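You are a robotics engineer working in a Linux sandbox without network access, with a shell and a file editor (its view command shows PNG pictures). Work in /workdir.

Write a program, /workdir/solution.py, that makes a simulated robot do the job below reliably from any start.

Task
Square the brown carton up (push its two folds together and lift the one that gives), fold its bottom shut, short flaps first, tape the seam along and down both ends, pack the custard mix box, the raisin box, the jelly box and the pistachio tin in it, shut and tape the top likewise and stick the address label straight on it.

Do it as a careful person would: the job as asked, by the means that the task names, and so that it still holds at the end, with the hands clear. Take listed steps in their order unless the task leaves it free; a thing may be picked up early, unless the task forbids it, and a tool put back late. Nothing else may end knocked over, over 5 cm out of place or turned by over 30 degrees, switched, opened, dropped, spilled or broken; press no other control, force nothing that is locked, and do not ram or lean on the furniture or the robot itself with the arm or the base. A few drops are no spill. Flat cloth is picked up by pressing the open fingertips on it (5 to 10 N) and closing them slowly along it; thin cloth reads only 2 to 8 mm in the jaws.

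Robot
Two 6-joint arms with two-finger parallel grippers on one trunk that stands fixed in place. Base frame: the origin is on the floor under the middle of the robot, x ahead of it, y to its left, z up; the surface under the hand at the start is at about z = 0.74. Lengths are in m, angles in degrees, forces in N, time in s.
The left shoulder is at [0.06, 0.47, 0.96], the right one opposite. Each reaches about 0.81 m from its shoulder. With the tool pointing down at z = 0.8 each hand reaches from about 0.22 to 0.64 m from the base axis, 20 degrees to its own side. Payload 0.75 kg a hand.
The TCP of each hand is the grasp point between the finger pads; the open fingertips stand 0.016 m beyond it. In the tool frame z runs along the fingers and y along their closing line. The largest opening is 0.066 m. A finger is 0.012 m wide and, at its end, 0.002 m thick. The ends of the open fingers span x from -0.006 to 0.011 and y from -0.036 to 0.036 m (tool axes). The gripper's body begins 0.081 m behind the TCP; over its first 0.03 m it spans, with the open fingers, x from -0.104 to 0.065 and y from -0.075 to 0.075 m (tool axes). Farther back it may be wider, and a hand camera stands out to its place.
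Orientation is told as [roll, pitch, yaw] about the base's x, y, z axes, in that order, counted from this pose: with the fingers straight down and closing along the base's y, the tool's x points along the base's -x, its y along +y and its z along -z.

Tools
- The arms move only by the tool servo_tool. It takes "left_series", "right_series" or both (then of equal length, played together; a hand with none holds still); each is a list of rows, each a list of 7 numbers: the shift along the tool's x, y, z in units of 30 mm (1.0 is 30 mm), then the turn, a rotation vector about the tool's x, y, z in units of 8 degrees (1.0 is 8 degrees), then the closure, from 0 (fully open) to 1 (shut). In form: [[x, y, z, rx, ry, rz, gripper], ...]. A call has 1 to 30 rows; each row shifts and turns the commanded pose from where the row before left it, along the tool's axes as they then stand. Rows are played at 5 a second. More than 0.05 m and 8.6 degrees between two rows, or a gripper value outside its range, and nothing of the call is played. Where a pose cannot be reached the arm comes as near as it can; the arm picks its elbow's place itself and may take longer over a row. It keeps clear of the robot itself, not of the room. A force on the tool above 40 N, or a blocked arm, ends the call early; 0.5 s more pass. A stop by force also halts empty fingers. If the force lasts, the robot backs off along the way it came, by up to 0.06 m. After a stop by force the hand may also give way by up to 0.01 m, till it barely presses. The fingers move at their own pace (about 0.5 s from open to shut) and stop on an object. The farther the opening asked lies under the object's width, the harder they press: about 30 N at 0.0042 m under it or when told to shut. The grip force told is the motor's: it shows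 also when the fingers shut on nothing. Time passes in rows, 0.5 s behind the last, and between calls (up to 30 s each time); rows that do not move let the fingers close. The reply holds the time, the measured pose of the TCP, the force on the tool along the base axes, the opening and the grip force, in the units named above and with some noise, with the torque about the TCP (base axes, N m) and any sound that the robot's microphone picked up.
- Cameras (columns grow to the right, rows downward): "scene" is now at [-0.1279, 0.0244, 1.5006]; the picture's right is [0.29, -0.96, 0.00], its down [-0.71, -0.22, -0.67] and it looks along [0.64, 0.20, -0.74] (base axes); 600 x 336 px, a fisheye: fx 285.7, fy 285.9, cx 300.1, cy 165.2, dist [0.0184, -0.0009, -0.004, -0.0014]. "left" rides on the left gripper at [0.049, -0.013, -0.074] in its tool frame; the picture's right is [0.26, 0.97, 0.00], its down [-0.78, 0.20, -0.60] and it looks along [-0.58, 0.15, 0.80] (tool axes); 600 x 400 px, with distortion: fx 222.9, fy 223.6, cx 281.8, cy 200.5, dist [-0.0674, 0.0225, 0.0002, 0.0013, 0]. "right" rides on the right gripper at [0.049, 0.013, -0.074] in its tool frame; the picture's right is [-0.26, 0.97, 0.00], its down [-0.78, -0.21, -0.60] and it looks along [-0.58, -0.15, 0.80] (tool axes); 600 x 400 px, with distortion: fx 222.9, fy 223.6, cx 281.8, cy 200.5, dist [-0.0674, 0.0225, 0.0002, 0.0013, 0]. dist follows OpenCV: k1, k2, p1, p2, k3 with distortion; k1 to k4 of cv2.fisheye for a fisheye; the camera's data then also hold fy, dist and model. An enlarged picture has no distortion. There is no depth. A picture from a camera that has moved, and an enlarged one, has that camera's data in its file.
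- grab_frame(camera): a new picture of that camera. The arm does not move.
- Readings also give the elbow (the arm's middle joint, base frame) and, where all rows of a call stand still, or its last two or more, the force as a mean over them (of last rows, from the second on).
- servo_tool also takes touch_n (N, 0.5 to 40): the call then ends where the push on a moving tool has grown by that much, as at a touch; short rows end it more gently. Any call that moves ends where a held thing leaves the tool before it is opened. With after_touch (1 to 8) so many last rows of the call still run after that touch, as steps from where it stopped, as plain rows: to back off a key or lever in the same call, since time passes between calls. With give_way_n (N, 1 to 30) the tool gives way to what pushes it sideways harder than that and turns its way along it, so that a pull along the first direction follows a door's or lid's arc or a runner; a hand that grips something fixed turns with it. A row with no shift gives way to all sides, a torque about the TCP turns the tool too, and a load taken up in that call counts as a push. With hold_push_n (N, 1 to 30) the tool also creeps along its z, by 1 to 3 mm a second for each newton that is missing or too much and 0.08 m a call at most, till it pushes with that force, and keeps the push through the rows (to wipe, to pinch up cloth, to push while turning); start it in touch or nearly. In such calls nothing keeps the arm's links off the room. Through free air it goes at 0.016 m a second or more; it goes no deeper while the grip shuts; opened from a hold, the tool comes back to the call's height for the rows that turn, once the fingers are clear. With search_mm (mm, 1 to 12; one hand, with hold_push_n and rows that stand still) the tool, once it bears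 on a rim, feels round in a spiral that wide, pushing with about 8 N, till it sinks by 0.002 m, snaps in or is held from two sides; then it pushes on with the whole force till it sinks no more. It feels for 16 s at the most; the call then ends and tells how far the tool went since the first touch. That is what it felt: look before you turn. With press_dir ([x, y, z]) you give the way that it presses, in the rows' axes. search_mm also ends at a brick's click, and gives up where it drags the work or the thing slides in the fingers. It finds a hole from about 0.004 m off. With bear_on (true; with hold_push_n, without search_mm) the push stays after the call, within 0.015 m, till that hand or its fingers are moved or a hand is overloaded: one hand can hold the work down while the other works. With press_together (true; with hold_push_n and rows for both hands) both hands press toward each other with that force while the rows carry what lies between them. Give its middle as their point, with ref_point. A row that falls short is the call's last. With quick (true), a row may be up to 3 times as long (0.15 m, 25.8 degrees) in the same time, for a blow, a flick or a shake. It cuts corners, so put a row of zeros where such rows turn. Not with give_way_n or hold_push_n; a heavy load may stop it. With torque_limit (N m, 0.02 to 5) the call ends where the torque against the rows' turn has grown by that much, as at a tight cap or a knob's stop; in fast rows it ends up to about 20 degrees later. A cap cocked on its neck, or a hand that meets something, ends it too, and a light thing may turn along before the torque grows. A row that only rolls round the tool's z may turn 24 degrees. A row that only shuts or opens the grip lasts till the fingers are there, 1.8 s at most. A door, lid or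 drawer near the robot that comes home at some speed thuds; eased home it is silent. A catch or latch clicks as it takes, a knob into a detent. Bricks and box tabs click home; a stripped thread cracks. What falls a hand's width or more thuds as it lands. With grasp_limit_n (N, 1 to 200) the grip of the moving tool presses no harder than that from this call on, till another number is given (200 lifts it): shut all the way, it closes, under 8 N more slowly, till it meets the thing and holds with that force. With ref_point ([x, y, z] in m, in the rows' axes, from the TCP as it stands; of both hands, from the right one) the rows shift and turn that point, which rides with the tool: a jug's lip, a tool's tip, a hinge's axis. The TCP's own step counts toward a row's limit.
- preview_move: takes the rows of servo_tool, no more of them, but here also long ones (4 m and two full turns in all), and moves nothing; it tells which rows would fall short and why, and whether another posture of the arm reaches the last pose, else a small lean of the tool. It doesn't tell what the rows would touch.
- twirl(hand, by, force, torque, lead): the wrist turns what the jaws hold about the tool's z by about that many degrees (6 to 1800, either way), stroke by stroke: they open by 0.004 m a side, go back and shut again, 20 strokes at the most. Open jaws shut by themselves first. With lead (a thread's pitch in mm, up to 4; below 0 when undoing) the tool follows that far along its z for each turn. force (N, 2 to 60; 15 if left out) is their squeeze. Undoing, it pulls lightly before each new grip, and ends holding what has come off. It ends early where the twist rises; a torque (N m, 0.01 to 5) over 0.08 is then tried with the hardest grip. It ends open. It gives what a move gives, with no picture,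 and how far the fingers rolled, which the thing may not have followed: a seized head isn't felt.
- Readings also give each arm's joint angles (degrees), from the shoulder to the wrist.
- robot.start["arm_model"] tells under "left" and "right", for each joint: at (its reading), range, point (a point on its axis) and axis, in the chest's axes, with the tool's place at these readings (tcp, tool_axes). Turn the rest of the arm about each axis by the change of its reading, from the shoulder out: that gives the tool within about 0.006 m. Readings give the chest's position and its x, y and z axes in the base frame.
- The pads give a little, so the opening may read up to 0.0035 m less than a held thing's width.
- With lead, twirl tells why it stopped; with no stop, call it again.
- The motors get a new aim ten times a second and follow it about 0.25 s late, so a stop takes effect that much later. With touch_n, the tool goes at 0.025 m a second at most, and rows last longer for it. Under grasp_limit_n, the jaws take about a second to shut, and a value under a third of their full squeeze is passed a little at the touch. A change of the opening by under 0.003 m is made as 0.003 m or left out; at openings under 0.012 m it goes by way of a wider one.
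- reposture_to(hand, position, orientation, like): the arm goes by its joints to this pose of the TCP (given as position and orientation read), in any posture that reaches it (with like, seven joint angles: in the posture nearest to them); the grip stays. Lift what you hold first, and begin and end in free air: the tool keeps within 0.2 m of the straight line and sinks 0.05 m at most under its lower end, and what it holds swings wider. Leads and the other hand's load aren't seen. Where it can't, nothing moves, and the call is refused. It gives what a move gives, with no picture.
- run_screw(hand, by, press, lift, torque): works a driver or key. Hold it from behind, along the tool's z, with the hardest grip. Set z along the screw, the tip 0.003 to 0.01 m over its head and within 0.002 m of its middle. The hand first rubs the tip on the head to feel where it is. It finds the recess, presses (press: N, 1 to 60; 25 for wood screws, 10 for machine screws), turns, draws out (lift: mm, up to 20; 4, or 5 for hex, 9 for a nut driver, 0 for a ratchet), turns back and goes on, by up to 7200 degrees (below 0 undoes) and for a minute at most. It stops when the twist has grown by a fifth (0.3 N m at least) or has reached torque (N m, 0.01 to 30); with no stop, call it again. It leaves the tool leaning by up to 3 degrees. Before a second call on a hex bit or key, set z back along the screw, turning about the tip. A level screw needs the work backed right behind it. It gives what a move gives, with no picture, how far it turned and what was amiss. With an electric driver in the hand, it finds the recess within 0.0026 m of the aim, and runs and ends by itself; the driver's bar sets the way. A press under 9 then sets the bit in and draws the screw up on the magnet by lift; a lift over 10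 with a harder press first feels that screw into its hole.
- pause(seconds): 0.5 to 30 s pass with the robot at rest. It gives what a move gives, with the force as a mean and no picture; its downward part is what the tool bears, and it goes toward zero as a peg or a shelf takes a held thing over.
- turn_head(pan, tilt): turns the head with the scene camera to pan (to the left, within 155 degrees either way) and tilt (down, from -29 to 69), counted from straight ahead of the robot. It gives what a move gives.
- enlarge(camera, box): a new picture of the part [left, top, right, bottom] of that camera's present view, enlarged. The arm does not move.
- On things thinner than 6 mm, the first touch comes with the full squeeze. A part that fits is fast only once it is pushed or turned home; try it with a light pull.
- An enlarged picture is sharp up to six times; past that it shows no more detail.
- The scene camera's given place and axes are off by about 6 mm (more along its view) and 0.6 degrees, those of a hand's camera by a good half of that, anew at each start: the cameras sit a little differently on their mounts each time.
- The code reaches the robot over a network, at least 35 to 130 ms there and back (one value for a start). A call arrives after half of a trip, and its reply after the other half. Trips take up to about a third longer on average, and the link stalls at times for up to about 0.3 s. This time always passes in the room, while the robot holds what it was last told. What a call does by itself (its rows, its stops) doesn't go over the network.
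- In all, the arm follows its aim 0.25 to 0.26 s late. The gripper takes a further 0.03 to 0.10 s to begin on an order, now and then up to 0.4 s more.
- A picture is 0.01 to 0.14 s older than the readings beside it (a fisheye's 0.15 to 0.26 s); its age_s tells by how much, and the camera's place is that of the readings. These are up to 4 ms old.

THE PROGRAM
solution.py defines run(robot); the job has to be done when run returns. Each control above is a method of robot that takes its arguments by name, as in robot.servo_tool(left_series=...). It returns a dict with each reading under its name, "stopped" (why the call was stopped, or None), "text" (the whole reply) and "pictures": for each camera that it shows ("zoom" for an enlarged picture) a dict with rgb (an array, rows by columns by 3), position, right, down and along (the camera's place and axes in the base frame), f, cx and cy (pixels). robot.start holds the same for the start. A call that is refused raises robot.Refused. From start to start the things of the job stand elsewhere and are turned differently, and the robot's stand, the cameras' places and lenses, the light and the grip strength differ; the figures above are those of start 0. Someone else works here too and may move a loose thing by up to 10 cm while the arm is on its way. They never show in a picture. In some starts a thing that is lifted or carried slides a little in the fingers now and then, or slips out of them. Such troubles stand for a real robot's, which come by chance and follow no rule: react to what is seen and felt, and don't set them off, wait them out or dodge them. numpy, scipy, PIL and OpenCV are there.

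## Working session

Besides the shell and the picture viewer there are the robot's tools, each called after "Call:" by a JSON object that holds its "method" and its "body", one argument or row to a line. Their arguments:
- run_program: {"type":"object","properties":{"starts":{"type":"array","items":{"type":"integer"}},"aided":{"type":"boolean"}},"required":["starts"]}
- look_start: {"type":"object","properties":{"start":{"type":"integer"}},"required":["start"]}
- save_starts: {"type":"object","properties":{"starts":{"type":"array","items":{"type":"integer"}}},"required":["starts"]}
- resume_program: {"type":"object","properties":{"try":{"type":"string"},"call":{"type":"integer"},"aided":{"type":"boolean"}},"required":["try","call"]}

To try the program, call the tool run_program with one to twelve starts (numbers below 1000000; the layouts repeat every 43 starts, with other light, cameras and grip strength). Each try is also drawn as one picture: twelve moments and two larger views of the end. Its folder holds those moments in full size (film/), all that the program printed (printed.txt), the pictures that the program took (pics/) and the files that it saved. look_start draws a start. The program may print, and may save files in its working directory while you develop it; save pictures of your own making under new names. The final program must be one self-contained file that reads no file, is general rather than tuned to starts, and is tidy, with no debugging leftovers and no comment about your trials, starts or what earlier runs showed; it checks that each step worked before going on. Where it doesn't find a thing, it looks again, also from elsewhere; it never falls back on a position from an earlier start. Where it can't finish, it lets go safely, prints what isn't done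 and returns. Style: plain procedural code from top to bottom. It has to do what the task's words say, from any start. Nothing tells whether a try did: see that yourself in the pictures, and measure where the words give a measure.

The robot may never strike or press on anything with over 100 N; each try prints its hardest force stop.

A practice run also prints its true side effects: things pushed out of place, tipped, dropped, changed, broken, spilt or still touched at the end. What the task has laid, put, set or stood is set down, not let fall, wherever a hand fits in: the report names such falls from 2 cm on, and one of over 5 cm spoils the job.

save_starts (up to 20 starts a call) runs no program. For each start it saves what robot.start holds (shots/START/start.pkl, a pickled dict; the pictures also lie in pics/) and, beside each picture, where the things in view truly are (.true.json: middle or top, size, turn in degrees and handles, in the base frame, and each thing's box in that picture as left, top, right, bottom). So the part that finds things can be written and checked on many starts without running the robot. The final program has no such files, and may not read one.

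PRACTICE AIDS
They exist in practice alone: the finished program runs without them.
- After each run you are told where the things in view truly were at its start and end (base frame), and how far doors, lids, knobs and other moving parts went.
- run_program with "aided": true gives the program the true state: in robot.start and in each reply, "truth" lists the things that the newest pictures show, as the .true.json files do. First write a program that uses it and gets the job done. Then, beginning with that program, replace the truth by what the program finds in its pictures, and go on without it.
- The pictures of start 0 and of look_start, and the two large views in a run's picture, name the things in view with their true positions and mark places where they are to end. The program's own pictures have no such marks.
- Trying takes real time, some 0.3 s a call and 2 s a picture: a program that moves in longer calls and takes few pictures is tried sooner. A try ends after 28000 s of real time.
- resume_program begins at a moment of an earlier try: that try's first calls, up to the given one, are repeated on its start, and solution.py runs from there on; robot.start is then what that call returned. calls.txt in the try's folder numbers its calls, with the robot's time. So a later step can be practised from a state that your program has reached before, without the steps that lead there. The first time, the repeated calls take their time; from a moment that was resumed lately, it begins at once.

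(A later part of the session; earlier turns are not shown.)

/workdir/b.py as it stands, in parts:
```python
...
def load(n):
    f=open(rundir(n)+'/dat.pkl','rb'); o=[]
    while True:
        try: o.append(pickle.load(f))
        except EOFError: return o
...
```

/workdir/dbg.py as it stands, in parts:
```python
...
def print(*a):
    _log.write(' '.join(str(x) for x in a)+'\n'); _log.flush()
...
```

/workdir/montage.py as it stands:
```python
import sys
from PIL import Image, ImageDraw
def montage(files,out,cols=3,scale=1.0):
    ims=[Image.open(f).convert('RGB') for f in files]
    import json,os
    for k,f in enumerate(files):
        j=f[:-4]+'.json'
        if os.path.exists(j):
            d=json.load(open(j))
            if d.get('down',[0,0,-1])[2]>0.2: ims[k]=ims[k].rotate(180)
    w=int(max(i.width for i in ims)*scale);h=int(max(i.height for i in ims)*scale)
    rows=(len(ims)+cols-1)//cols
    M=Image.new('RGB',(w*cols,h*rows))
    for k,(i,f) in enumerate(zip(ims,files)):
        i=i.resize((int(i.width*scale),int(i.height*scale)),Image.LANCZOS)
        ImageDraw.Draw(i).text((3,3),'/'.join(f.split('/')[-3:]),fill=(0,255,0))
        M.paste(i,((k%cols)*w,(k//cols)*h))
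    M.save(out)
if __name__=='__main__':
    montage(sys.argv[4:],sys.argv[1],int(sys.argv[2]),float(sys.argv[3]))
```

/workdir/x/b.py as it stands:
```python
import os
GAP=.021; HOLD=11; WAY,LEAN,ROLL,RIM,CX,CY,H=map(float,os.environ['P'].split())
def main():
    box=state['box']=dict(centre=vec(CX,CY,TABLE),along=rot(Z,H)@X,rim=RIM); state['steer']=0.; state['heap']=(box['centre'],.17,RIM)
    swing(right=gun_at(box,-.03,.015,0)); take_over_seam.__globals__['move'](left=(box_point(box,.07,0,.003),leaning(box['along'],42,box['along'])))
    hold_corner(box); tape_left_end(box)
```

```bash
cd /workdir; cat s/30_carton.py
```

```text
# ---------------------------------------------------------------- the carton

LENGTH, WIDTH, WALL, FLAP = 0.21, 0.15, 0.106, 0.075


def carton_shape(numbers, rim, lying=False):
    """The numbers are the place, the shear and the inward angles of the left, right, far and near upper flap.

    A lying carton has its rim towards the robot, and its place is under the middle of that rim.
    """
    middle, along = frame_at(numbers)
    ahead = np.cross(along, Z)
    foot, across, up = (middle + ahead * rim + Z * 0.078, Z, -ahead) if lying else (middle, ahead, Z)
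    across = across * cos(numbers[3]) + along * sin(numbers[3])
    shape = [np.array([foot + along * u + across * v + up * w
                       for u in (-0.108, 0.108) for v in (-0.0775, 0.0775) for w in (0.002, rim)])]
    for angle, out, half, side, span, length in zip(
            numbers[4:], (along, -along, across, -across), (0.107, 0.107, 0.077, 0.077),
            (across, across, along, along), (0.0715, 0.0715, 0.103, 0.103), (0.073, 0.073, 0.079, 0.079)):
        shape.append(np.array([foot + up * rim + out * half + side * span * s + (up * cos(angle) - out * sin(angle)) * r
                               for s in (-1, 1) for r in (0, length)]))
    return [('brown', corners) for corners in shape]


def find_carton(place, rim, flaps=(0, 0, 0, 0), lying=False, shear=3):
    """The carton near a place; `flaps` is empty when it is shut."""
    numbers = find('carton', lambda numbers: carton_shape(numbers, rim, lying), vec(*place[:3], 0, *flaps),
                   [0.01, 0.01, 5, shear] + [10] * len(flaps))
    centre, along = frame_at(numbers)
    state['heap'] = (centre, 0.2, 0.16) if lying else (centre, 0.17, rim + FLAP * bool(len(flaps)))
    return {'centre': centre, 'along': along, 'rim': rim, 'place': numbers[:3], 'shear': numbers[3],
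            'flaps': numbers[4:], 'shape': carton_shape(numbers, rim, lying)}


def leaning(towards, degrees, x):
    """Tool axes with the fingers down and the hand leaning towards a level direction."""
    return tool_axes(-Z * cos(degrees) - towards * sin(degrees), x)


def square_up(right_fold, along):
    """Pushes the two folds together, lifts the right one and bends the tube past square."""
    ahead = np.cross(along, Z)
    left_fold = right_fold + along * (LENGTH + WIDTH)

    def left_at(point, tilt=22):
        return point, leaning(along, tilt, -ahead)

    def right_at(point, tilt=35):
        return point, leaning(-along, tilt, -ahead)

    arms['left']['grip'] = arms['right']['grip'] = 1.0
    swing(left_at(left_fold + along * 0.012 + Z * 0.15), right_at(right_fold - along * 0.012 + Z * 0.15))
    move(left_at(left_fold + along * 0.012 + Z * 0.02), right_at(right_fold - along * 0.012 + Z * 0.02))
    low = {'left': left_at(left_fold + along * 0.003 + Z * 0.002), 'right': right_at(right_fold + Z * 0.008)}
    move(left_at(low['left'][0] + along * 0.009), right_at(low['right'][0] - along * 0.012), speed=0.008)
    for force in (3, 15):
        move(**low, speed=0.004, wait=2, push={'left': -along * force, 'right': along * force}, free=False)
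    for angle, force, shift, left_tilt, right_tilt in (
            (9, 15, 0, 22, 35), (20, 12, 0, 22, 35), (30, 9, 0.02, 22, 40), (45, 6, 0.05, 22, 45),
            (60, 4, 0.08, 30, 50), (75, 3, 0.11, 44, 50), (90, 3, 0.12, 46, 40), (98, 3, 0.12, 46, 30)):
        foot = left_fold - along * shift
        fold = foot - along * (LENGTH + WIDTH * cos(angle)) + Z * (0.006 + WIDTH * sin(angle))
        move(left_at(foot + along * 0.002 + Z * 0.002, left_tilt), right_at(fold, right_tilt), speed=0.008,
             push={'left': -along * force, 'right': unit(foot - fold) * force}, free=False)
    corner = foot - along * LENGTH + Z * 0.004

    def lean_on(angle, force):
        move(right=right_at(corner + WIDTH * (Z * sin(angle) - along * cos(angle)), 15), speed=0.01,
             push={'right': unit(along * 0.25 - Z) * force}, free=False)

    lean_on(100, 8)
    move(left=[shifted('left', along * 0.06 + Z * 0.08), left_at(foot + along * 0.2 + Z * 0.25)], speed=0.02)
    for angle in (110, 122, 134):
        lean_on(angle, 5)
    pause(10)
    for angle in (120, 105, 97):
        lean_on(angle, 1)
    move(right=shifted('right', Z * 0.03), speed=0.008)
    move(right=shifted('right', Z * 0.1))


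def stand_up(hinge, along, goal, goal_along, depth):
    """Takes the lying tube by its upper near flap and stands it on its far end, `depth` from that hinge."""
    turn = wrap(heading(goal_along) - heading(along))
    ahead = np.cross(along, Z)
    first_edge = vec(*(hinge + ahead * depth)[:2], TABLE)
    last_edge = goal - np.cross(goal_along, Z) * WIDTH / 2

    def grasp(angle, lift, back=0.0):
        side = rot(Z, turn * min(1, angle / 60)) @ along
        tube = rot(side, angle) @ np.column_stack([np.cross(side, Z), side, Z])
        edge = last_edge + (first_edge - last_edge) * cos(angle)
        fingers = rot(side, max(12, angle + 2)) @ np.cross(side, Z)
        return edge + tube @ vec(-depth, 0, WIDTH + 0.005) + Z * lift - fingers * (0.019 + back), tool_axes(fingers, -side)

    arms['right']['grip'] = 0.0
    swing(right=grasp(0, 0.1, 0.095))
    move(right=grasp(0, 0, 0.095), speed=0.02)
    move(right=grasp(0, 0), speed=0.015)
    jaws(right=1)
    brief(f'pinch {read_gap("right")}')
    move(right=[grasp(angle, lift) for angle, lift in (
        (10, 0), (20, 0.005), (30, 0.01), (40, 0.012), (50, 0.012), (60, 0.012), (70, 0.012), (80, 0.01), (90, 0.006))],
        speed=0.015, turn=5)
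    move(right=grasp(90, -0.002), speed=0.004, free=False)
    jaws(right=0)
    move(right=shifted('right', Z * 0.09), speed=0.02)


def box_point(box, u, v, z):
    """A point by its place along the seam, across it and over the rim."""
    return box['centre'] + box['along'] * u + np.cross(box['along'], Z) * v + Z * (box['rim'] + z)


def fold_short_flaps(box):
    """Folds both short flaps in at once, and leaves the open right hand on the two of them."""
    along = box['along']
    ahead = np.cross(along, Z)
    aside = rot(Z, 4) @ along

    def left(angle, radius, v=0.0, out=0.0):
        u = LENGTH / 2 + 0.005 * cos(angle) - radius * sin(angle) + out
        return box_point(box, u, v, radius * cos(angle) - 0.002), leaning(aside, 55, -aside)

    def right(angle, v=0.0, out=0.0, radius=0.068):
        u = 0.033 - LENGTH / 2 - 0.003 * cos(angle) + (radius + 0.003) * sin(angle) - out
        return box_point(box, u, v, radius * cos(angle) - 0.002), tool_axes(-Z, -ahead)

    arms['left']['grip'], arms['right']['grip'] = 1.0, 0.0
    swing(left(0, 0.13, out=0.03), right(0, out=0.025, radius=0.13))
    move(left(0, 0.06, out=0.02), right(0, out=0.02, radius=0.064), speed=0.015)
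    settle(*HANDS)
    for left_angle, radius, right_angle, v in ((0, 0.06, 0, 0), (20, 0.06, 20, 0), (45, 0.056, 40, 0), (70, 0.05, 55, 0.015),
                                               (97, 0.045, 70, 0.03), (97, 0.045, 94, 0.03)):
        force = 3.0 * (left_angle > 0)
        move(left(left_angle, radius, -v), right(right_angle, v), speed=0.006, free=False,
             push={'left': (-along * cos(left_angle) - Z * sin(left_angle)) * force * 1.2,
                   'right': (along * cos(right_angle) - Z * sin(right_angle)) * force})
        brief(f'{left_angle} {fl(box)}')
    move(left=[shifted('left', along * 0.01 + Z * 0.03), shifted('left', along * 0.09 + Z * 0.06)], speed=0.015)
    brief(fl(box))


def fold_long_flaps(box):
    """Turns the near flap over the short ones, folds the far one and leaves the open right hand on the seam."""
    along = box['along']
    ahead = np.cross(along, Z)

    def pinch(angle, back=0.0):
        up = Z * cos(angle) + ahead * sin(angle)
        fingers = -up * cos(75) - along * sin(75)
        return box_point(box, 0.064, -WIDTH / 2 - 0.002, 0) + up * 0.046 - fingers * back, tool_axes(fingers, -up)

    def astride(z):
        return box_point(box, -0.005, 0, z), leaning(-along, 15, along)

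    def far(angle, radius, lean, out=0.0):
        tip = box_point(box, -0.005, WIDTH / 2 + 0.004 - radius * sin(angle) + out, radius * cos(angle) + 0.002 * sin(angle))
        return tip - (ahead * cos(lean) - Z * sin(lean)) * 0.033, rot(along, lean) @ astride(0)[1]

    arms['left']['grip'] = 0.0
    far_open, near_open = box['flaps'][2:]
    swing(left=pinch(near_open, 0.08), flipped=['left'])
    move(left=pinch(near_open), speed=0.015)
    jaws(left=1, grasp_limit_n=200)
    brief(f'pinch {read_gap("left")} {fl(box)}')
    move(left=[pinch(angle) for angle in np.linspace(near_open, 56, 7)], turn=4, free=False)
    brief(f'{fl(box)}')
    move(right=[shifted('right', Z * 0.11), far(far_open, 0.1, 0, 0.02), far(far_open, 0.06, 15, 0.02)], speed=0.02)
    brief(fl(box))
    for angle, radius, lean in ((far_open, 0.06, 15), (far_open / 2 + 8, 0.06, 15), (15, 0.062, 15), (30, 0.062, 15), (42, 0.062, 15), (52, 0.057, 8)):
        force = (-ahead * cos(angle) - Z * sin(angle)) * 6.2 * (angle > far_open)
        move(arms['left']['aim'], far(angle, radius, lean), speed=0.006, free=False,
             push={'left': -force * vec(1, 1, 0) - Z * 6, 'right': force - Z * 2 * (angle > 10)})
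        LAST.clear(); brief(f'{angle} {fl(box)}')
    move(arms['left']['aim'], astride(0.034), speed=0.006, free=False, push={'right': -Z * 8 - ahead * 3, 'left': ahead * 2})
    LAST.clear(); brief(fl(box))
    jaws(left=0.65)
    move(left=pinch(52, 0.1), speed=0.015)
    brief(fl(box))
    move(right=astride(0.002), speed=0.006, free=False, push={'right': -Z * 16})
    brief(fl(box))


def take_over_seam(box):
    """The open left hand holds both long flaps down, and the right one lets go."""
    def astride(z, out=0.0):
        return box_point(box, 0.07 + out, 0, z), leaning(box['along'], 42, box['along'])

    arms['left']['grip'] = 0.0
    swing(left=astride(0.06, 0.06))
    move(left=astride(0.02), speed=0.02)
    move(left=astride(0.003), speed=0.006, free=False, push={'left': -Z * 14})
    move(right=shifted('right', Z * 0.01), speed=0.005, free=False)
    move(right=shifted('right', Z * 0.06 - box['along'] * 0.04), speed=0.02)


def slide(box, goal, goal_along):
    """Slides the standing carton between the open hands, each astride one of two opposite corners."""
    turn = wrap(heading(goal_along) - heading(box['along']))
    height = box['rim'] - 0.035

    def hands(share, out=0.0, up=0.0, force=0.0):
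        along = rot(Z, turn * share) @ box['along']
        middle = box['centre'] + (goal - box['centre']) * share + Z * (height + up)
        corner = along * 0.11 + np.cross(along, Z) * 0.077
        way = rot(Z, -45) @ along
        tips = corner + way * (out - 0.033)
        return {'left': (middle + tips + along * up, leaning(way, 55, way)),
                'right': (middle - tips, leaning(-way, 17, -way)),
                'push': {'left': -unit(corner) * force, 'right': unit(corner) * force}}

    arms['left']['grip'] = arms['right']['grip'] = 0.0
    swing(**hands(0, 0.045, 0.07))
    move(**hands(0, 0.045), speed=0.02)
    move(**hands(0, force=3), speed=0.008, free=False)
    for share in (0.25, 0.5, 0.75, 1):
        move(**hands(share, force=3), speed=0.01, turn=3, free=False, wait=int(share))
        brief(fl(box))
    move(**hands(1, 0.045), speed=0.012, free=False)
    move(**hands(1, 0.045, 0.07))


def tip_over(box):
    """Lays the carton on its far wall: the left hand presses its foot down, the right one leads its near top edge."""
    along = box['along']
    ahead = np.cross(along, Z)
    foot = box['centre'] + ahead * 0.077

    def astride(angle, back=0.0):
        skew = 30 + angle * 0.38
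        tips = ahead * (0.033 * cos(skew) - 0.154) + Z * (0.185 - 0.033 * sin(skew)) - along * 0.015
        lean = rot(along, angle - skew)
        return foot + rot(along, angle) @ tips + lean @ Z * (0.002 + back), lean @ leaning(-along, 50, along)

    def press(angle, up=0.0):
        tip = along * 0.025 - ahead * 0.018 + Z * (0.185 + up)
        return foot + rot(along, angle) @ tip, leaning(along, 45, along)

    arms['left']['grip'], arms['right']['grip'] = 0.85, 0.0
    swing(press(0, 0.05), astride(0, 0.07))
    move(press(0, 0.015), astride(0, 0.01), speed=0.01)
    move(left=press(0), speed=0.005, free=False, push={'left': -Z * 6})
    for a in (6, 12, 18, 24):
        move(press(a), astride(a), speed=0.006, free=False, wait=0, push={'left': rot(along, a) @ -Z * (6 - a / 8)})
        brief(f"{a} tilt={T('back wall')['axis']} {T('inside')['top']}")
    move(left=[press(24, 0.03), shifted('left', along * 0.15 + Z * 0.08 - ahead * 0.06)], speed=0.02)
    for a in range(30,91,10):
        move(right=astride(a), speed=0.01, turn=4, free=False, wait=0); brief(f"{a} tilt={T('back wall')['axis']} {T('inside')['top']}")
    move(right=shifted('right', Z * 0.05 + ahead * 0.01), speed=0.01)
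    move(right=shifted('right', Z * 0.04 - ahead * 0.12))


def spread_flaps(box):
    """Bends both long flaps outwards, so that a hand fits between them."""
    along = box['along']
    ahead = np.cross(along, Z)

    def hands(angle, inside=0.0, up=0.0, force=0.0):
        v, z = WIDTH / 2 - 0.004 + 0.06 * sin(angle) - inside, 0.06 * cos(angle) + 0.003 * sin(angle) + up
        return {'left': (box_point(box, 0.066 + up, v, z), leaning(along, 43, along)),
                'right': (box_point(box, 0.06, -v, z), leaning(-along, 20, along)),
                'push': {hand: (ahead * SIDE[hand] * cos(angle) - Z * sin(angle)) * force for hand in HANDS}}

    arms['left']['grip'] = arms['right']['grip'] = 1.0
    swing(**hands(0, 0.02, 0.06))
    move(**hands(0, 0.02), speed=0.015)
    for angle in (0, 20, 40, 58):
        move(**hands(angle, force=3 * (angle > 0)), speed=0.008, free=False)
        brief(f'{angle} {fl(box)}')
    pause(8)
    move(**hands(25, 0.02), speed=0.01, free=False)
    move(**hands(25, 0.02, 0.08))
    brief(fl(box))
```

```bash
cd /workdir; cat s/40_tape.py s/50_pack.py; cat dbg.py tail.py b.py x/k.py x/a.py; cat l.sh m.sh sm.sh dry.py
```

```text
# ---------------------------------------------------------------- taping
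# The gun's axes: x from the handle to the roller, z along the roll's axle.

ROLLER, GUN_GRIP = vec(0.1415, -0.0505, 0), vec(-0.04, -0.017, -0.019)
GUN_HAND = leaning(-X, 4, X)
GUN_OUTLINE = np.array([(x, y, z) for x, y in ((0.15, -0.06), (0.08, 0.04), (0.03, 0.062), (-0.153, -0.03))
                        for z in (-0.029, 0.029)])


def held_gun(numbers):
    """The gun's middle and axes in the tool's axes, from how it has turned and slid in the fingers."""
    axes = GUN_HAND.T @ Rotation.from_rotvec(np.radians(numbers[:3])).as_matrix()
    return -axes @ (GUN_GRIP + numbers[3:]), axes


def gun_grip(place):
    middle, axes = vec(place[0], place[1], TABLE + 0.029), rot(Z, place[2])
    tips = middle + axes @ GUN_GRIP
    for skew in (0, 3, -3, 6, -6, 9, -9, 12, -12):
        hand = rot(Z, skew) @ axes @ GUN_HAND
        postures = [solve('right', (tips + Z * up, hand)) for up in (0, 0.1, 0.2)]
        if all(allowed(q) and abs(q[5] - postures[0][5]) < 90 and abs(q[5]) < 167 for q in postures):
            return tips, hand
    raise RuntimeError('the tape gun lies out of reach')


def take_gun():
    place = state['places']['tape gun']
    arms['right']['grip'] = 0.0
    for _ in range(6):
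        tips, axes = gun_grip(place)
        swing(right=(tips + Z * 0.11, axes), wait=3)
        near = sight('right', lying_gun, place, (0.01, 0.01, 5), 0.06, place[2] + np.arange(-30, 31, 6))
        if near is None:
            park('right')
            place = find_thing('tape gun', place)
            continue
        place, before = near, tips
        tips, axes = gun_grip(place)
        if np.linalg.norm(tips - before) > 0.02 or abs(solve('right', (tips, axes))[5] - arms['right']['joints'][5]) > 30:
            continue
        move(right=(tips + Z * 0.05, axes), speed=0.015)
        settle('right')
        if lies_at([grab('right')], lying_gun(place)) and move(right=(tips, axes), speed=0.006, touch_n=8):
            jaws(right=1, grasp_limit_n=200)
            brief(f'gun {read_gap("right")}')
            if 0.016 < read_gap('right') < 0.028:
                state['places']['tape gun'] = place
                move(right=(tips + Z * 0.02, axes), speed=0.005)
                move(right=(tips + Z * 0.2, axes), speed=0.02)
                hold_gun(vec(0, 45, 0, 0, 0, 0))
                return
            jaws(right=0)
        move(right=shifted('right', Z * 0.08), speed=0.015)
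    raise RuntimeError('the tape gun cannot be picked up')


def hold_gun(numbers):
    middle, axes = held_gun(numbers)
    state['gun'] = numbers
    arms['right'].update(point=middle + axes @ ROLLER, load=middle + GUN_OUTLINE @ axes.T)


def measure_gun():
    """Sees how the gun sits in the fingers."""
    tips, hand = read_pose('right')

    def shape_at(numbers):
        middle, axes = held_gun(numbers)
        return gun_shape(tips + hand @ middle, hand @ axes)

    pictures = [close_up(grab('scene'), shape_at(state['gun'])), grab('right')]
    spread = (2, 8, 2, 0.006, 0.001, 0.004)
    numbers, share, count = max((measure(pictures, shape_at, state['gun'] + vec(0, more, 0, 0, 0, 0), spread)
                                 for more in (-10, 0, 10)), key=lambda found: found[2])
    for p in pictures: seen(p, shape_at, numbers, share, count)
    if share < 0.3:
        raise RuntimeError('the tape gun is not seen in the hand')
    hold_gun(numbers)


def gun_at(box, u, z, lean):
    """The hand's pose with the roller over the seam and the handle leaning along it."""
    down = -Z * cos(lean) - box['along'] * sin(lean)
    axle = np.cross(Z, box['along'])
    axes = np.column_stack([down, np.cross(axle, down), axle]) @ held_gun(state['gun'])[1].T
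    return box_point(box, u, 0, z) - axes @ arms['right']['point'], axes


def roller_place(box):
    """Where the roller is: along the seam, across it and over the rim."""
    tips, axes = read_pose('right')
    offset = tips + axes @ arms['right']['point'] - box_point(box, 0, 0, 0)
    return vec(offset @ box['along'], offset @ np.cross(box['along'], Z), offset[2])


def roll(box, u, z, lean, push=np.zeros(3), speed=0.006):
    """Leads the roller there, steering it back to the seam, and gives the sounds that were heard."""
    state['heard'] = ''
    tips, axes = gun_at(box, u, z, lean)
    if not move(right=(tips + np.cross(box['along'], Z) * state['steer'], axes), speed=speed, free=False, push={'right': push}):
        raise RuntimeError('the tape gun was stopped on the carton')
    state['steer'] = np.clip(state['steer'] - 0.5 * roller_place(box)[1], -0.01, 0.01)
    gun_note(f'{u} {z} {state["heard"]} {ints(roller_place(box)*1000)} L{ints(read_pose("left")[0]*1000)}')
    return state['heard']


def hold_corner(box):
    """The left hand makes way for the gun and presses on the far left corner instead."""
    way = rot(Z, -47) @ box['along']

    def corner(z, out=0.0):
        return box_point(box, 0.06, 0.06, z) + way * out, leaning(way, 62, way)

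    back_off('left', 0.018)
    arms['left']['grip'] = 0.8
    move(left=[corner(0.03, 0.03), corner(0.015)], speed=0.015)
    move(left=corner(0.004), speed=0.005, free=False, push={'left': -Z * 12})


def back_off(hand, distance):
    """Takes the load off the fingertips and draws them back."""
    move(**{hand: arms[hand]['aim']}, free=False)
    move(**{hand: shifted(hand, unit(Z * 0.5 - arms[hand]['aim'][1][:, 2]) * distance)}, speed=0.006, free=False)


def tape_right_end(box):
    along = box['along']
    move(right=(vec(0.38, -0.47, TABLE + 0.3), arms['right']['aim'][1]))
    swing(right=gun_at(box, -0.21, 0.03, -20), turn=8, wait=3)
    measure_gun()
    gun_note('hang')
    move(right=gun_at(box, -0.14, -0.046, -35), speed=0.02)
    settle('right')
    state['steer'] = 0.0
    roll(box, -0.122, -0.046, -35, along * 3, 0.005)
    for force in (5, 7, 9, 11):
        roll(box, -0.122, -0.046, -35, along * force, 0.005)
        if 'rip' in roll(box, -0.122, -0.025, -35, along * force, 0.005):
            break
    else:
        raise RuntimeError('the tape does not stick to the right end')
    for u, z, lean, push in ((-0.122, 0, -35, along * force), (-0.118, 0.016, -30, along * 4), (-0.112, 0.028, -22, along),
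                             (-0.1, 0.026, -15, 0 * Z), (-0.1, 0.015, -10, -Z * 8),
                             (-0.07, 0.015, -5, along - Z * 8), (-0.03, 0.015, 0, along - Z * 8)):
        roll(box, u, z, lean, push)


def tape_left_end(box):
    along = box['along']
    for u, z, lean, push in ((0.02, 0.015, 20, -Z * 8), (0.06, 0.015, 35, -Z * 8), (0.085, 0.015, 45, -Z * 7),
                             (0.108, 0.012, 52, -Z * 4), (0.124, -0.004, 57, -Z * 2)):
        roll(box, u, z, lean, push)
    for top in (-0.012, -0.018, -0.024, -0.03):
        roll(box, 0.126, top, 59)
        if roller_place(box)[2] < -0.005:
            break
    heard = ''
    for force in (9, 11, 13):
        heard += roll(box, 0.122, top, 59, -along * force, 0.004) + roll(box, 0.122, top - 0.038, 59, -along * force, 0.004)
        if heard.count('rip') > 1:
            break
    else:
        raise RuntimeError('the tape does not stick to the left end')
    if 'snap' not in heard and not any('snap' in roll(box, 0.122, top - 0.03, lean, -along * 5, 0.004) for lean in (46, 38, 28, 18)):
        raise RuntimeError('the tape is not cut')
    roll(box, 0.145, top - 0.02, 42)
    move(right=[gun_at(box, 0.16, 0.04, 25), gun_at(box, 0.1, 0.1, 0), gun_at(box, -0.2, 0.1, -10)], speed=0.02)


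def put_gun_back():
    """Sets the gun's nose on the table and lowers the handle."""
    tips, axes = gun_grip(state['places']['tape gun'])
    forward = unit(axes[:, 0] * vec(1, 1, 0))
    nose = vec(*(tips + forward * 0.19)[:2], TABLE)

    def lowered(angle, up=0.0):
        return nose + rot(np.cross(Z, forward), angle) @ (tips - nose) + Z * up, axes

    swing(right=(vec(0.38, -0.47, TABLE + 0.3), axes), turn=8)
    move(right=lowered(50, 0.03))
    move(right=[lowered(angle) for angle in (50, 40, 30, 20, 10, 0)], speed=0.01, free=False)
    jaws(right=0)
    arms['right'].update(point=np.zeros(3), load=np.zeros((1, 3)))
    move(right=shifted('right', Z * 0.13))
# ---------------------------------------------------------------- packing

SPOT = vec(0.29, -0.035, 0)
FLOOR = TABLE + 0.008


def roomiest(hand, poses):
    """Of several poses, the one that leaves the joints most room."""
    def room(pose):
        joints = solve(hand, pose)
        if joints is None:
            return -999
        return min((joints - JOINT_LOW).min(), (JOINT_HIGH - joints).min(), 40) - abs(joints[5]) / 100
    return max(poses, key=room)


def goods_grip(name, numbers, side, lean):
    """The hand over a thing at (x, y, heading, foot), with its camera towards that side."""
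    return frame_at(numbers, numbers[3] + GOODS[name][1][2] - 0.016)[0], leaning(-side, lean, side)


def take_goods(hand, name, numbers, lean):
    """Looks, picks the thing up and lifts it a little. Gives its corners in the tool's axes."""
    def shape_at(numbers):
        return goods_shape(name, numbers, numbers[3])

    def grip(numbers):
        along = frame_at(numbers)[1]
        sides = (X, -X, Y, -Y)[:2 if lean else 4] if 'tin' in name else (along, -along)
        return roomiest(hand, [goods_grip(name, numbers, side, lean) for side in sides])

    spread, headings = (0.01, 0.01, 5, 0.005), range(0, 180, 10)
    for _ in range(6):
        place, axes = grip(numbers)
        arms[hand]['grip'] = 0.0
        swing(**{hand: (place + Z * 0.07, axes)}, wait=3)
        near = sight(hand, shape_at, numbers, spread, 0.06, headings)
        if near is None:
            park(hand)
            numbers = find(name, shape_at, numbers, (0.01, 0.01, 5, 0.0001), headings=headings)
            continue
        numbers, before = near, place
        place, axes = grip(numbers)
        if np.linalg.norm(place - before) > 0.02 or np.linalg.norm(rotvec(axes.T @ arms[hand]['aim'][1])) > 25:
            continue
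        move(**{hand: (place + Z * 0.028, axes)}, speed=0.015)
        settle(hand)
        if move(**{hand: (place, axes)}, speed=0.006, touch_n=8):
            jaws(**{hand: 1}, grasp_limit_n=10)
            brief(f'take {name} {read_gap(hand)}')
            place, axes = read_pose(hand)
            held = (shape_at(numbers)[0][1] - place) @ axes
            if abs(read_gap(hand) - GOODS[name][1][1]) < 0.006 and move(**{hand: shifted(hand, Z * 0.03)}, speed=0.01):
                arms[hand]['load'] = held
                return
            jaws(**{hand: 0})
        move(**{hand: shifted(hand, Z * 0.07)}, speed=0.015)
    raise RuntimeError(f'the {name} cannot be picked up')


def set_down(hand, pose, height):
    """Lowers what the hand holds from that height till it stands, lets go and rises again."""
    place, axes = pose
    swing(**{hand: (place + Z * height, axes)})
    settle(hand)
    done = move(**{hand: (place + Z * 0.012, axes)}, speed=0.006, touch_n=8)
    brief(f'near {done}')
    move(**{hand: (place - Z * 0.001, axes)}, speed=0.004, free=False)
    brief('down')
    jaws(**{hand: 0})
    arms[hand]['load'] = np.zeros((1, 3))
    move(**{hand: (place + Z * height, axes)}, speed=0.015)


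def pack(name, end, foot):
    size = GOODS[name][1]
    take_goods('left', name, np.append(state['places'][name], BOARD), 0)
    spot = np.append(SPOT, TABLE)
    set_down('left', roomiest('left', [goods_grip(name, spot, side, 0) for side in (X, -X)]), 0.06)
    swing(left=(vec(0.3, 0.3, 0.95), DOWN))
    take_goods('right', name, spot, 10)
    box = state['box']
    inside = vec(*box_point(box, 0.046 * end, 0, 0)[:2], 0, foot)
    set_down('right', goods_grip(name, inside, box['along'] * end, 10), 0.22 - (foot - TABLE))

# ======== debugging layer
import pickle, traceback, copy
np.set_printoptions(precision=4, suppress=True, linewidth=220)
_log=open('log.txt','w'); _dat=open('dat.pkl','wb'); TR={}; CALL=[0]
def print(*a):
    _log.write(' '.join(str(x) for x in a)+'\n'); _log.flush()
class Spy:
    def __init__(s,r): s.r=r; s.start=r.start; s.Refused=r.Refused; s.take(r.start)
    def take(s,r):
        if 'truth' in r: TR.update({t['name']:t for t in r['truth']})
    def __getattr__(s,n):
        def f(**k):
            dump()
            r=getattr(s.r,n)(**k); CALL[0]+=1; s.take(r)
            short=[(a,b) for a,b in r.items() if 'out of reach' in a]
            if short: print('SHORT',CALL[0],short)
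            if r.get('stopped'): print('STOP',CALL[0],r['stopped'][:110])
            std=('heard','right joints','left joints','time_s','left_','right_','chest','head','pictures','text','truth','stopped','taken')
            o={a:b for a,b in r.items() if not a.startswith(std+('stops so far',))}
            if o and n!='enlarge': print('   R',CALL[0],str(o)[:200])
            return r
        return f
def dump():
    if 'reply' in state:
        keep={k:v for k,v in state.items() if k not in('robot','reply') and not k.startswith('pic')}
        pickle.dump((CALL[0],copy.deepcopy(arms),{k:v for k,v in state['reply'].items() if k not in('pictures','text','arm_model')},dict(TR),keep),_dat); _dat.flush()
LAST={}
def ints(v): return ','.join(str(int(round(x))) for x in v)
def brief(tag=''):
    s=f'[{CALL[0]}] {tag}'
    for h in HANDS:
        p,R=read_pose(h); c=arms[h]['aim']
        if np.linalg.norm(LAST.get(h,0)-c[0])>1e-4: s+=f' |{h[0]} '+ints((p-Z*TABLE)*1000)+' e'+ints((p-c[0])*1000)+' F'+ints(read_force(h))
        LAST[h]=c[0]
    print(s)
def T(n=''): return TR['brown carton'+(' '+n if n else '')]
def has(n): return 'brown carton '+n in TR
def wall():
    for n,t in TR.items():
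        if 'wall' in n: return t['now'] if 'back' not in n else round(180-t['now'],1)
def fl(w='bottom'):
    if isinstance(w,dict): w='top' if w['rim']<.15 else 'bottom'
    if not has('inside'): return ''
    return ' '.join(f"{n[0]}={T(n+f' {w} flap')['now']:.0f}" for n in('left','right','front','back') if has(n+f' {w} flap'))+f" w={wall()} c={ints(vec(*T('inside')['top'])*1000)} {T('inside')['yaw']:.0f}"
def truebox():
    t=T('inside'); u=vec(-cos(t['yaw']),-sin(t['yaw']),0); u*=np.sign(u[1]); c=vec(*t['top']); c[2]=TABLE
    return c+u*(-.075*cos(wall())),u,np.cross(u,Z)
def tr(*names):
    for n,t in TR.items():
        if not names or any(x in n for x in names): print('   T',{k:v for k,v in t.items() if k not in('box','shut_open','moves')})
def shot(point,half=70,cam='scene'):
    p=grab(cam); return enlarge(p,point,half/p['f']*np.linalg.norm(point-p['position']))
def restore():
    if 'SAVED' in globals():
        a,k,t=pickle.loads(bytes.fromhex(SAVED)); [arms[h].update(a[h]) for h in a]; state.update(k)
        for n,v in t.items(): TR.setdefault(n,v)
def tbox(rim):
    c,u,_=truebox(); return dict(centre=c,along=u,rim=rim)

NSEEN=[0]
def seen(p,shape_at,numbers,share,count):
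    shape=shape_at(numbers); im=p['rgb'].copy(); f,n=contour(p,shape,4)
    if f:
        for u,v in project(p,contour_points(shape,f)): cv2.circle(im,(int(round(u)),int(round(v))),1,(0,255,255),-1)
    NSEEN[0]+=1; cv2.imwrite(f'seen_{NSEEN[0]:02}.jpg',im[...,::-1]); numbers=np.array(numbers)
    print(f'[{CALL[0]}] seen {NSEEN[0]} {p["camera"]}',ints(numbers[:2]*1000),np.round(numbers[2:],1),f'{share:.2f}',count)

def gun_note(tag):
    if 'red tape gun' not in TR or 'box' not in state: return brief(tag)
    t=TR['red tape gun']; c=vec(*t['centre']); d=unit(c-vec(*t['handles'][0])); P,R=read_pose('right'); hint=R@held_gun(state['gun'])[1][:,2]; best=None
    for a in np.arange(0,360,.5):
        n=rot(d,a)@unit(np.cross(d,X+Y*.1)); gx=rot(n,-10.3)@d
        e=abs(np.degrees(np.arccos(np.clip(n[2],-1,1)))-t['tilt'])+2*(1-n@hint)+abs(wrap(heading(gx)-t['yaw'],180))*.02
        if best is None or e<best[0]: best=(e,np.column_stack([gx,np.cross(n,gx),n]))
    M=best[1]; b,u,a=truebox(); o=c+M@ROLLER-b-Z*state['box']['rim']; e=P-arms['right']['aim'][0]; E=np.array([u,a,Z])
    print(f"[{CALL[0]}] {tag} true={ints(E@o*1000)} dR={ints(rotvec((R@held_gun(state['gun'])[1]).T@M))} c={ints(b[:2]*1000)}")

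def run(robot):
    robot=Spy(robot)
    try:
        wake_up(robot); restore(); main()
    except Exception: print(traceback.format_exc()[-800:])
    dump()
    if not state.get('keep'): robot.r.turn_head(pan=150,tilt=-20)
#!/usr/bin/env python3
"""b.py EXPERIMENT [RUN CALL]: build solution.py; CALL counts as in the log of that run; prints the resume arguments"""
import sys,glob,pickle,os,re
def rundir(n): return glob.glob(f'/workdir/runs/{int(n):03d}_*')[0]
def load(n):
    f=open(rundir(n)+'/dat.pkl','rb'); o=[]
    while True:
        try: o.append(pickle.load(f))
        except EOFError: return o
def offset(n):
    m=re.search(r'^BASE=(\d+)',open(rundir(n)+'/solution.py').read(),re.M); return int(m.group(1)) if m else 0
def sources(): return ''.join(open(f).read()+'\n\n' for f in sorted(glob.glob('/workdir/s/*.py')))
if __name__=='__main__':
    src=sources()+open('dbg.py').read()
    for f in sys.argv[1].split(','): src+=open('x/'+f+'.py').read()
    if len(sys.argv)>2:
        assert int(sys.argv[3])<=load(sys.argv[2])[-1][0], 'beyond the end'
        d=[x for x in load(sys.argv[2]) if x[0]<=int(sys.argv[3])][-1]; base=offset(sys.argv[2])+int(sys.argv[3])
        src+=f"\nBASE={base}\nSAVED='{pickle.dumps((d[1],d[4],d[3])).hex()}'\n"; pickle.dump(d,open('/tmp/from.pkl','wb'))
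        print('resume',os.path.basename(rundir(sys.argv[2])),base)
    elif os.path.exists('/tmp/from.pkl'): os.remove('/tmp/from.pkl')
    src+=open('tail.py').read(); compile(src,'s','exec'); open('solution.py','w').write(src)
def inject():
    state['mounts']={'left':vec(-0.0022,-0.0037,-0.0051,-0.0357,-0.0687,0.0355),'right':vec(-0.0002,0.0005,-0.0034,-0.2099,0.2664,0.2147),'scene':vec(-0.0031,-0.0026,-0.0063,0.437,-0.0217,-0.1565)}
    state['places']={'custard mix box':vec(0.2897,0.1955,92.7835),'pistachio tin':vec(0.2895,0.3208,0.),'jelly box':vec(0.4,0.3106,-2.937),'raisin box':vec(0.4003,0.1906,92.9732),'tape gun':vec(0.4707,-0.4406,10.0809)}
    for h,o in zip(HANDS,(vec(-0.1082,0.0668,-0.1345,0.0221,0.0115,-3.0437),vec(-0.5223,-0.0793,0.1445,1.407,-0.7688,1.5786))):
        arms[h].update(offset=o,joints=arms[h]['joints']+o); arms[h]['aim']=chain(h,arms[h]['joints'])[0]
    turn_head(-4,52)
def inbox(n):
    t=TR[n]; c,u,a=truebox(); o=vec(*t['centre'])-c; return f"{n[:4]} uvz={ints(vec(o@u,o@a,o[2])*1000)} yaw={wrap(t['yaw']-heading(u),180):.0f} tilt={t.get('tilt')}"
def main():
    p=grab('scene'); L=vec(.575,.2,.80); enlarge(p,L,.1); enlarge(p,vec(.72,-.16,.86),.17); tr('label')
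    for back,side in ((vec(-.3,.9,.2),-Z),(vec(-.85,.45,.1),-Z),(vec(-.2,.3,1),X)):
        pose=looking_at('left',L,unit(back),.2,side)
        try: swing(left=pose,wait=3); q=grab('left'); enlarge(q,L,.08)
        except Exception as e: print(e)
#!/bin/bash
R=$(ls -d runs/* | sort -V | tail -1); cat $R/log.txt
#!/bin/bash
# m.sh pattern cols scale [skip] [run]
R=${5:-$(ls -d runs/* | sort -V | tail -1)}
rm -f v/m.png
python3 montage.py v/m.png ${2:-3} ${3:-0.7} $(for p in $1; do ls $R/pics/*$p.png; done | sort | tail -n +$((${4:-0}+1)))
#!/bin/bash
# sm.sh "1 2 3" cols scale [run]: montage of the program's overlays
R=${4:-$(ls -d runs/* | sort -V | tail -1)}
rm -f v/m.png
python3 montage.py v/m.png ${2:-3} ${3:-0.7} $(for n in $1; do ls $R/seen_$(printf %02d $n).jpg; done)
"""dry.py [truthRUN N]: run solution.py on an ideal robot from /tmp/from.pkl or start 19"""
import sys,os,pickle,builtins,traceback,json,glob,numpy as np
import b as B
if os.path.exists('/tmp/from.pkl'): d=pickle.load(open('/tmp/from.pkl','rb')); st,tr=d[2],dict(d[3]); sent={h:d[1][h]['sent'] for h in d[1]}
else:
    st=pickle.load(open('/workdir/shots/19/start.pkl','rb')); tr={t['name']:t for t in json.load(open('/workdir/shots/19/pics/000_scene.true.json'))['things']}; sent=None
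if len(sys.argv)>2: tr.update([x for x in B.load(sys.argv[1]) if x[0]<=int(sys.argv[2])][-1][3])
src=open('/workdir/solution.py').read().replace("open('log.txt','w')","open('/tmp/dry.log','w')").replace("open('dat.pkl','wb')","open('/dev/null','wb')")
L={'DRY':1}; exec(src,L); globals().update({k:L[k] for k in 'vec solve chain Rotation HANDS rot X Y Z DOWN TIP'.split()})
L['JOINT_LAG']*=0
BOX={'rail':((-.022,-.075,-.141),(.022,.075,-.097)),'mount':((-.106,-.025,-.166),(0,.025,-.097)),'cam':((0,-.012,-.116),(.066,.012,-.086)),'motor':((-.03,-.03,-.246),(.03,.03,-.141)),'fing':((-.02,-.04,-.097),(.02,.04,-.056))}
GR={n:np.stack(np.meshgrid(*[np.linspace(x,y,max(2,int((y-x)/.02)+1)) for x,y in zip(a,b)]),-1).reshape(-1,3) for n,(a,b) in BOX.items()}
A=np.radians(np.arange(0,360,20)); GUN=np.array([(x,y,z) for z in(-.029,0,.029) for x,y in [(-.105+.055*np.cos(a),.058+.055*np.sin(a)) for a in A]+[(.012*np.cos(a),.012*np.sin(a)) for a in A[::3]]+[(-x,.033+d) for x in np.arange(.16,.3,.02) for d in(-.012,.012)]+[(-x,-.012+x*.19) for x in np.arange(.02,.16,.02)]])
GR['tip']=np.array([(0,0,-z) for z in(0,.02,.04)])
def cloud(h,q):
    (p,R),_,pt=chain(h,q); P=[];N=[]
    for n,g in GR.items():
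        g=g+(vec(0,-.013 if h=='left' else .013,0) if n=='cam' else 0); P.append(p+g@R.T); N+=[n]*len(g)
    for k in np.linspace(0,1,8):
        for o in np.vstack([np.eye(3),-np.eye(3)])*.03: P.append([pt[2]+(pt[3]-pt[2])*k+o]); N.append('arm')
    if h=='right' and L['arms'][h]['point'].any():
        m,A=L['held_gun'](L['state']['gun']); g=m+(GUN+L['ROLLER'])@A.T; P.append(p+g@R.T); N+=['gun']*len(g)
    return np.vstack(P),N
class Mock:
    Refused=KeyError
    def __init__(s):
        s.r=dict(st); s.r['truth']=list(tr.values()); s.r['stopped']=None; s.r['text']=''; s.r['heard']='rip snap'; s.start=dict(s.r); s.n=0
        s.q={h:np.delete(st[h+'_joint angles'],2) for h in HANDS}
        s.P={h:(vec(*st[h+'_position']),Rotation.from_euler('xyz',st[h+'_orientation'],degrees=True).as_matrix()@DOWN) for h in HANDS}
        if sent: s.P={h:(p-R[:,2]*TIP,R) for h,(p,R) in sent.items()}
    def out(s):
        s.n+=1
        for h in HANDS:
            s.r[h+'_position']=list(s.P[h][0]); s.r[h+'_orientation']=list(Rotation.from_matrix(s.P[h][1]@DOWN).as_euler('xyz',degrees=True)); s.r[h+'_joint angles']=list(np.insert(s.q[h],2,0)); s.r[h+'_force']=[0,0,0]
            s.r[h+'_finger_gap']=L.get('GAP',.004) if L['arms'][h]['grip']>.9 else .066
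        pic=dict(rgb=np.zeros((336,600,3),np.uint8),position=vec(-.13,0,1.5),right=-Y,down=vec(-.8,0,-.6),along=vec(.6,0,-.8),f=285,cx=300,cy=165)
        return {**s.r,'pictures':{k:pic for k in('scene','left','right','zoom')}}
    def servo_tool(s,left_series=None,right_series=None,**kw):
        S={h:x for h,x in(('left',left_series),('right',right_series)) if x}; gap=(9,);low={h:(9,) for h in HANDS}; w={h:999 for h in HANDS}; jump=0; plat=''; near=(9,)
        for i in range(len(next(iter(S.values())))):
            for h,x in S.items():
                r=x[i]; p,R=s.P[h]; assert np.linalg.norm(r[:3])*.03<=.05 and np.linalg.norm(r[3:6])*8<=8.6,r
                p,R=s.P[h]=(p+R@vec(*r[:3])*.03,R@Rotation.from_rotvec(np.radians(vec(*r[3:6])*8)).as_matrix()); q=solve(h,(p+R[:,2]*TIP,R),s.q[h]); jump=max(jump,np.abs(q-s.q[h]).max()); s.q[h]=q; w[h]=min(w[h],abs(q[4]))
            C={h:cloud(h,s.q[h]) for h in HANDS}
            D=np.linalg.norm(C['left'][0][:,None]-C['right'][0][None],axis=2); a,b=np.unravel_index(D.argmin(),D.shape)
            gap=min(gap,(round(D[a,b],3),C['left'][1][a],C['right'][1][b]))
            for h in S:
                k=C[h][0][:,2].argmin(); low[h]=min(low[h],(round(C[h][0][k,2]-.74,3),C[h][1][k]))
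                bx=L['state'].get('box')
                if bx:
                    o=C[h][0]-bx['centre']; dd=np.maximum.reduce([abs(o@bx['along'])-.11,abs(o@np.cross(bx['along'],Z))-.078,o[:,2]-bx['rim']-.004]); dd[[n in('tip','fing') for n in C[h][1]]]=9; k=dd.argmin(); near=min(near,(round(dd[k],3),h,C[h][1][k]))
                if not(h=='right' and 'gun' in C[h][1]):
                    o=C[h][0]; m=(abs(o[:,1]+.45)<.08)&(abs(o[:,0]-.47)<.16)&(o[:,2]<.81)
                    if m.any(): plat+=' ONGUN' if 'ONGUN' not in plat else ''
                if ((C[h][0][:,0]<.195)&(C[h][0][:,2]<.845)).any(): plat=f' PLATFORM {h}'
        m=plat
        if near[0]<(-.024 if near[-1]=='gun' else .012): m+=f' BOX{near}'
        if gap[0]<.025: m+=f' GAP{gap}'
        for h in S:
            if low[h][0]<(.03 if low[h][1] not in('tip','fing') else 0): m+=f' LOW {h}{low[h]}'
            if w[h]<12: m+=f' SING {h} {w[h]:.0f}'
        if jump>15: m+=f' JUMP {jump:.0f}'
        if m or V: builtins.print(s.n+1,{h[0]:' '.join(str(int(x)) for x in s.q[h]) for h in S},m.replace('np.float64',''))
        return s.out()
    def __getattr__(s,n): return lambda **k: s.out()
def _sight(camera,shape_at,guess,*a): return np.array(guess,float)
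L.update(sight=_sight,lies_at=lambda *a:True,measure_gun=lambda:None,gun_note=lambda t:None,grab=lambda c:None,enlarge=lambda *a:None,brief=lambda t='':builtins.print('   -',t[:30]) if V else None)
V=os.environ.get('V')
try:
    L['wake_up'](L['Spy'](Mock())); L['restore'](); L['main'](); print('dry ok')
except Exception: print(traceback.format_exc()[-500:])
```

```bash
cd /workdir; ls runs | tail -3; cat runs/073*/log.txt; ls runs/073*/pics | tail -20; python3 - <<'E'
import json,glob
for n in range(20):
    t=json.load(open(f'shots/{n}/pics/000_scene.true.json'))['things']
    print(n,[ (x['name'][:14],x.get('centre',x.get('top')),x.get('yaw')) for x in t if 'label' in x['name']])
print([x for x in t if 'label' in x['name']])
print([x['name'] for x in t])
E
```

```text
071_start19
072_start19
073_start19
   T {'name': 'address label', 'centre': [0.572, 0.2, 0.815], 'size': [0.076, 0.114, 0.0], 'yaw': -90.0, 'tilt': 0, 'foot_top_z': [0.814, 0.816]}
   T {'name': 'label feeder', 'centre': [0.598, 0.2, 0.777], 'size': [0.12, 0.118, 0.075], 'yaw': -90.0, 'tilt': 0, 'foot_top_z': [0.74, 0.815]}
484_zoom.json
484_zoom.png
485_scene.json
485_scene.png
486_zoom.json
486_zoom.png
487_zoom.json
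487_zoom.png
489_left.json
489_left.png
490_zoom.json
490_zoom.png
492_left.json
492_left.png
493_zoom.json
493_zoom.png
496_left.json
496_left.png
497_zoom.json
497_zoom.png
0 [('address label', [0.557, 0.116, 0.815], -94.0), ('label feeder', [0.583, 0.114, 0.777], -94.0)]
1 [('address label', [0.591, 0.16, 0.815], -122.0), ('label feeder', [0.613, 0.146, 0.777], -122.0)]
2 [('address label', [0.648, -0.159, 0.815], -89.0)]
3 [('address label', [0.653, 0.081, 0.815], -124.0)]
4 [('address label', [0.628, 0.099, 0.815], -86.0)]
5 [('address label', [0.594, 0.128, 0.815], -79.0)]
6 [('address label', [0.615, 0.106, 0.815], -97.0)]
7 [('address label', [0.64, 0.063, 0.815], -98.0)]
8 [('address label', [0.648, 0.207, 0.815], -75.0), ('label feeder', [0.674, 0.213, 0.777], -75.0)]
9 [('address label', [0.623, 0.057, 0.815], -116.0)]
10 [('address label', [0.572, 0.15, 0.815], -90.0), ('label feeder', [0.598, 0.15, 0.777], -90.0)]
11 [('address label', [0.571, 0.067, 0.815], -70.0), ('label feeder', [0.595, 0.076, 0.777], -70.0)]
12 [('address label', [0.545, 0.141, 0.815], -83.0)]
13 [('address label', [0.632, 0.216, 0.815], -97.0), ('label feeder', [0.658, 0.213, 0.777], -97.0)]
14 [('address label', [0.619, 0.224, 0.815], -114.0), ('label feeder', [0.643, 0.213, 0.777], -114.0)]
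15 [('address label', [0.596, 0.016, 0.815], -89.0)]
16 [('address label', [0.621, 0.13, 0.815], -79.0)]
17 [('address label', [0.603, 0.163, 0.815], -59.0)]
18 [('address label', [0.524, 0.19, 0.815], -81.0), ('label feeder', [0.55, 0.194, 0.777], -81.0)]
19 [('address label', [0.572, 0.2, 0.815], -90.0)]
[{'name': 'address label', 'centre': [0.572, 0.2, 0.815], 'size': [0.076, 0.114, 0.0], 'yaw': -90.0, 'tilt': 0, 'foot_top_z': [0.814, 0.816], 'box': [360, 91, 394, 120]}]
['brown carton', 'custard mix box', 'brown carton inside', 'raisin box', 'jelly box', 'pistachio tin', 'address label', 'brown carton left bottom flap', 'brown carton front bottom flap', 'brown carton left wall', 'brown carton back bottom flap', 'brown carton back wall', 'brown carton left top flap', 'brown carton front top flap', 'brown carton back top flap', 'goods board']
```

```bash
cd /workdir; ./m.sh "_zoom _left" 3 0.7 0 runs/073_start19; ls -la v/m.png
```

```text
-rw-r--r-- 1 agent agent 1434466 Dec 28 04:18 v/m.png
```

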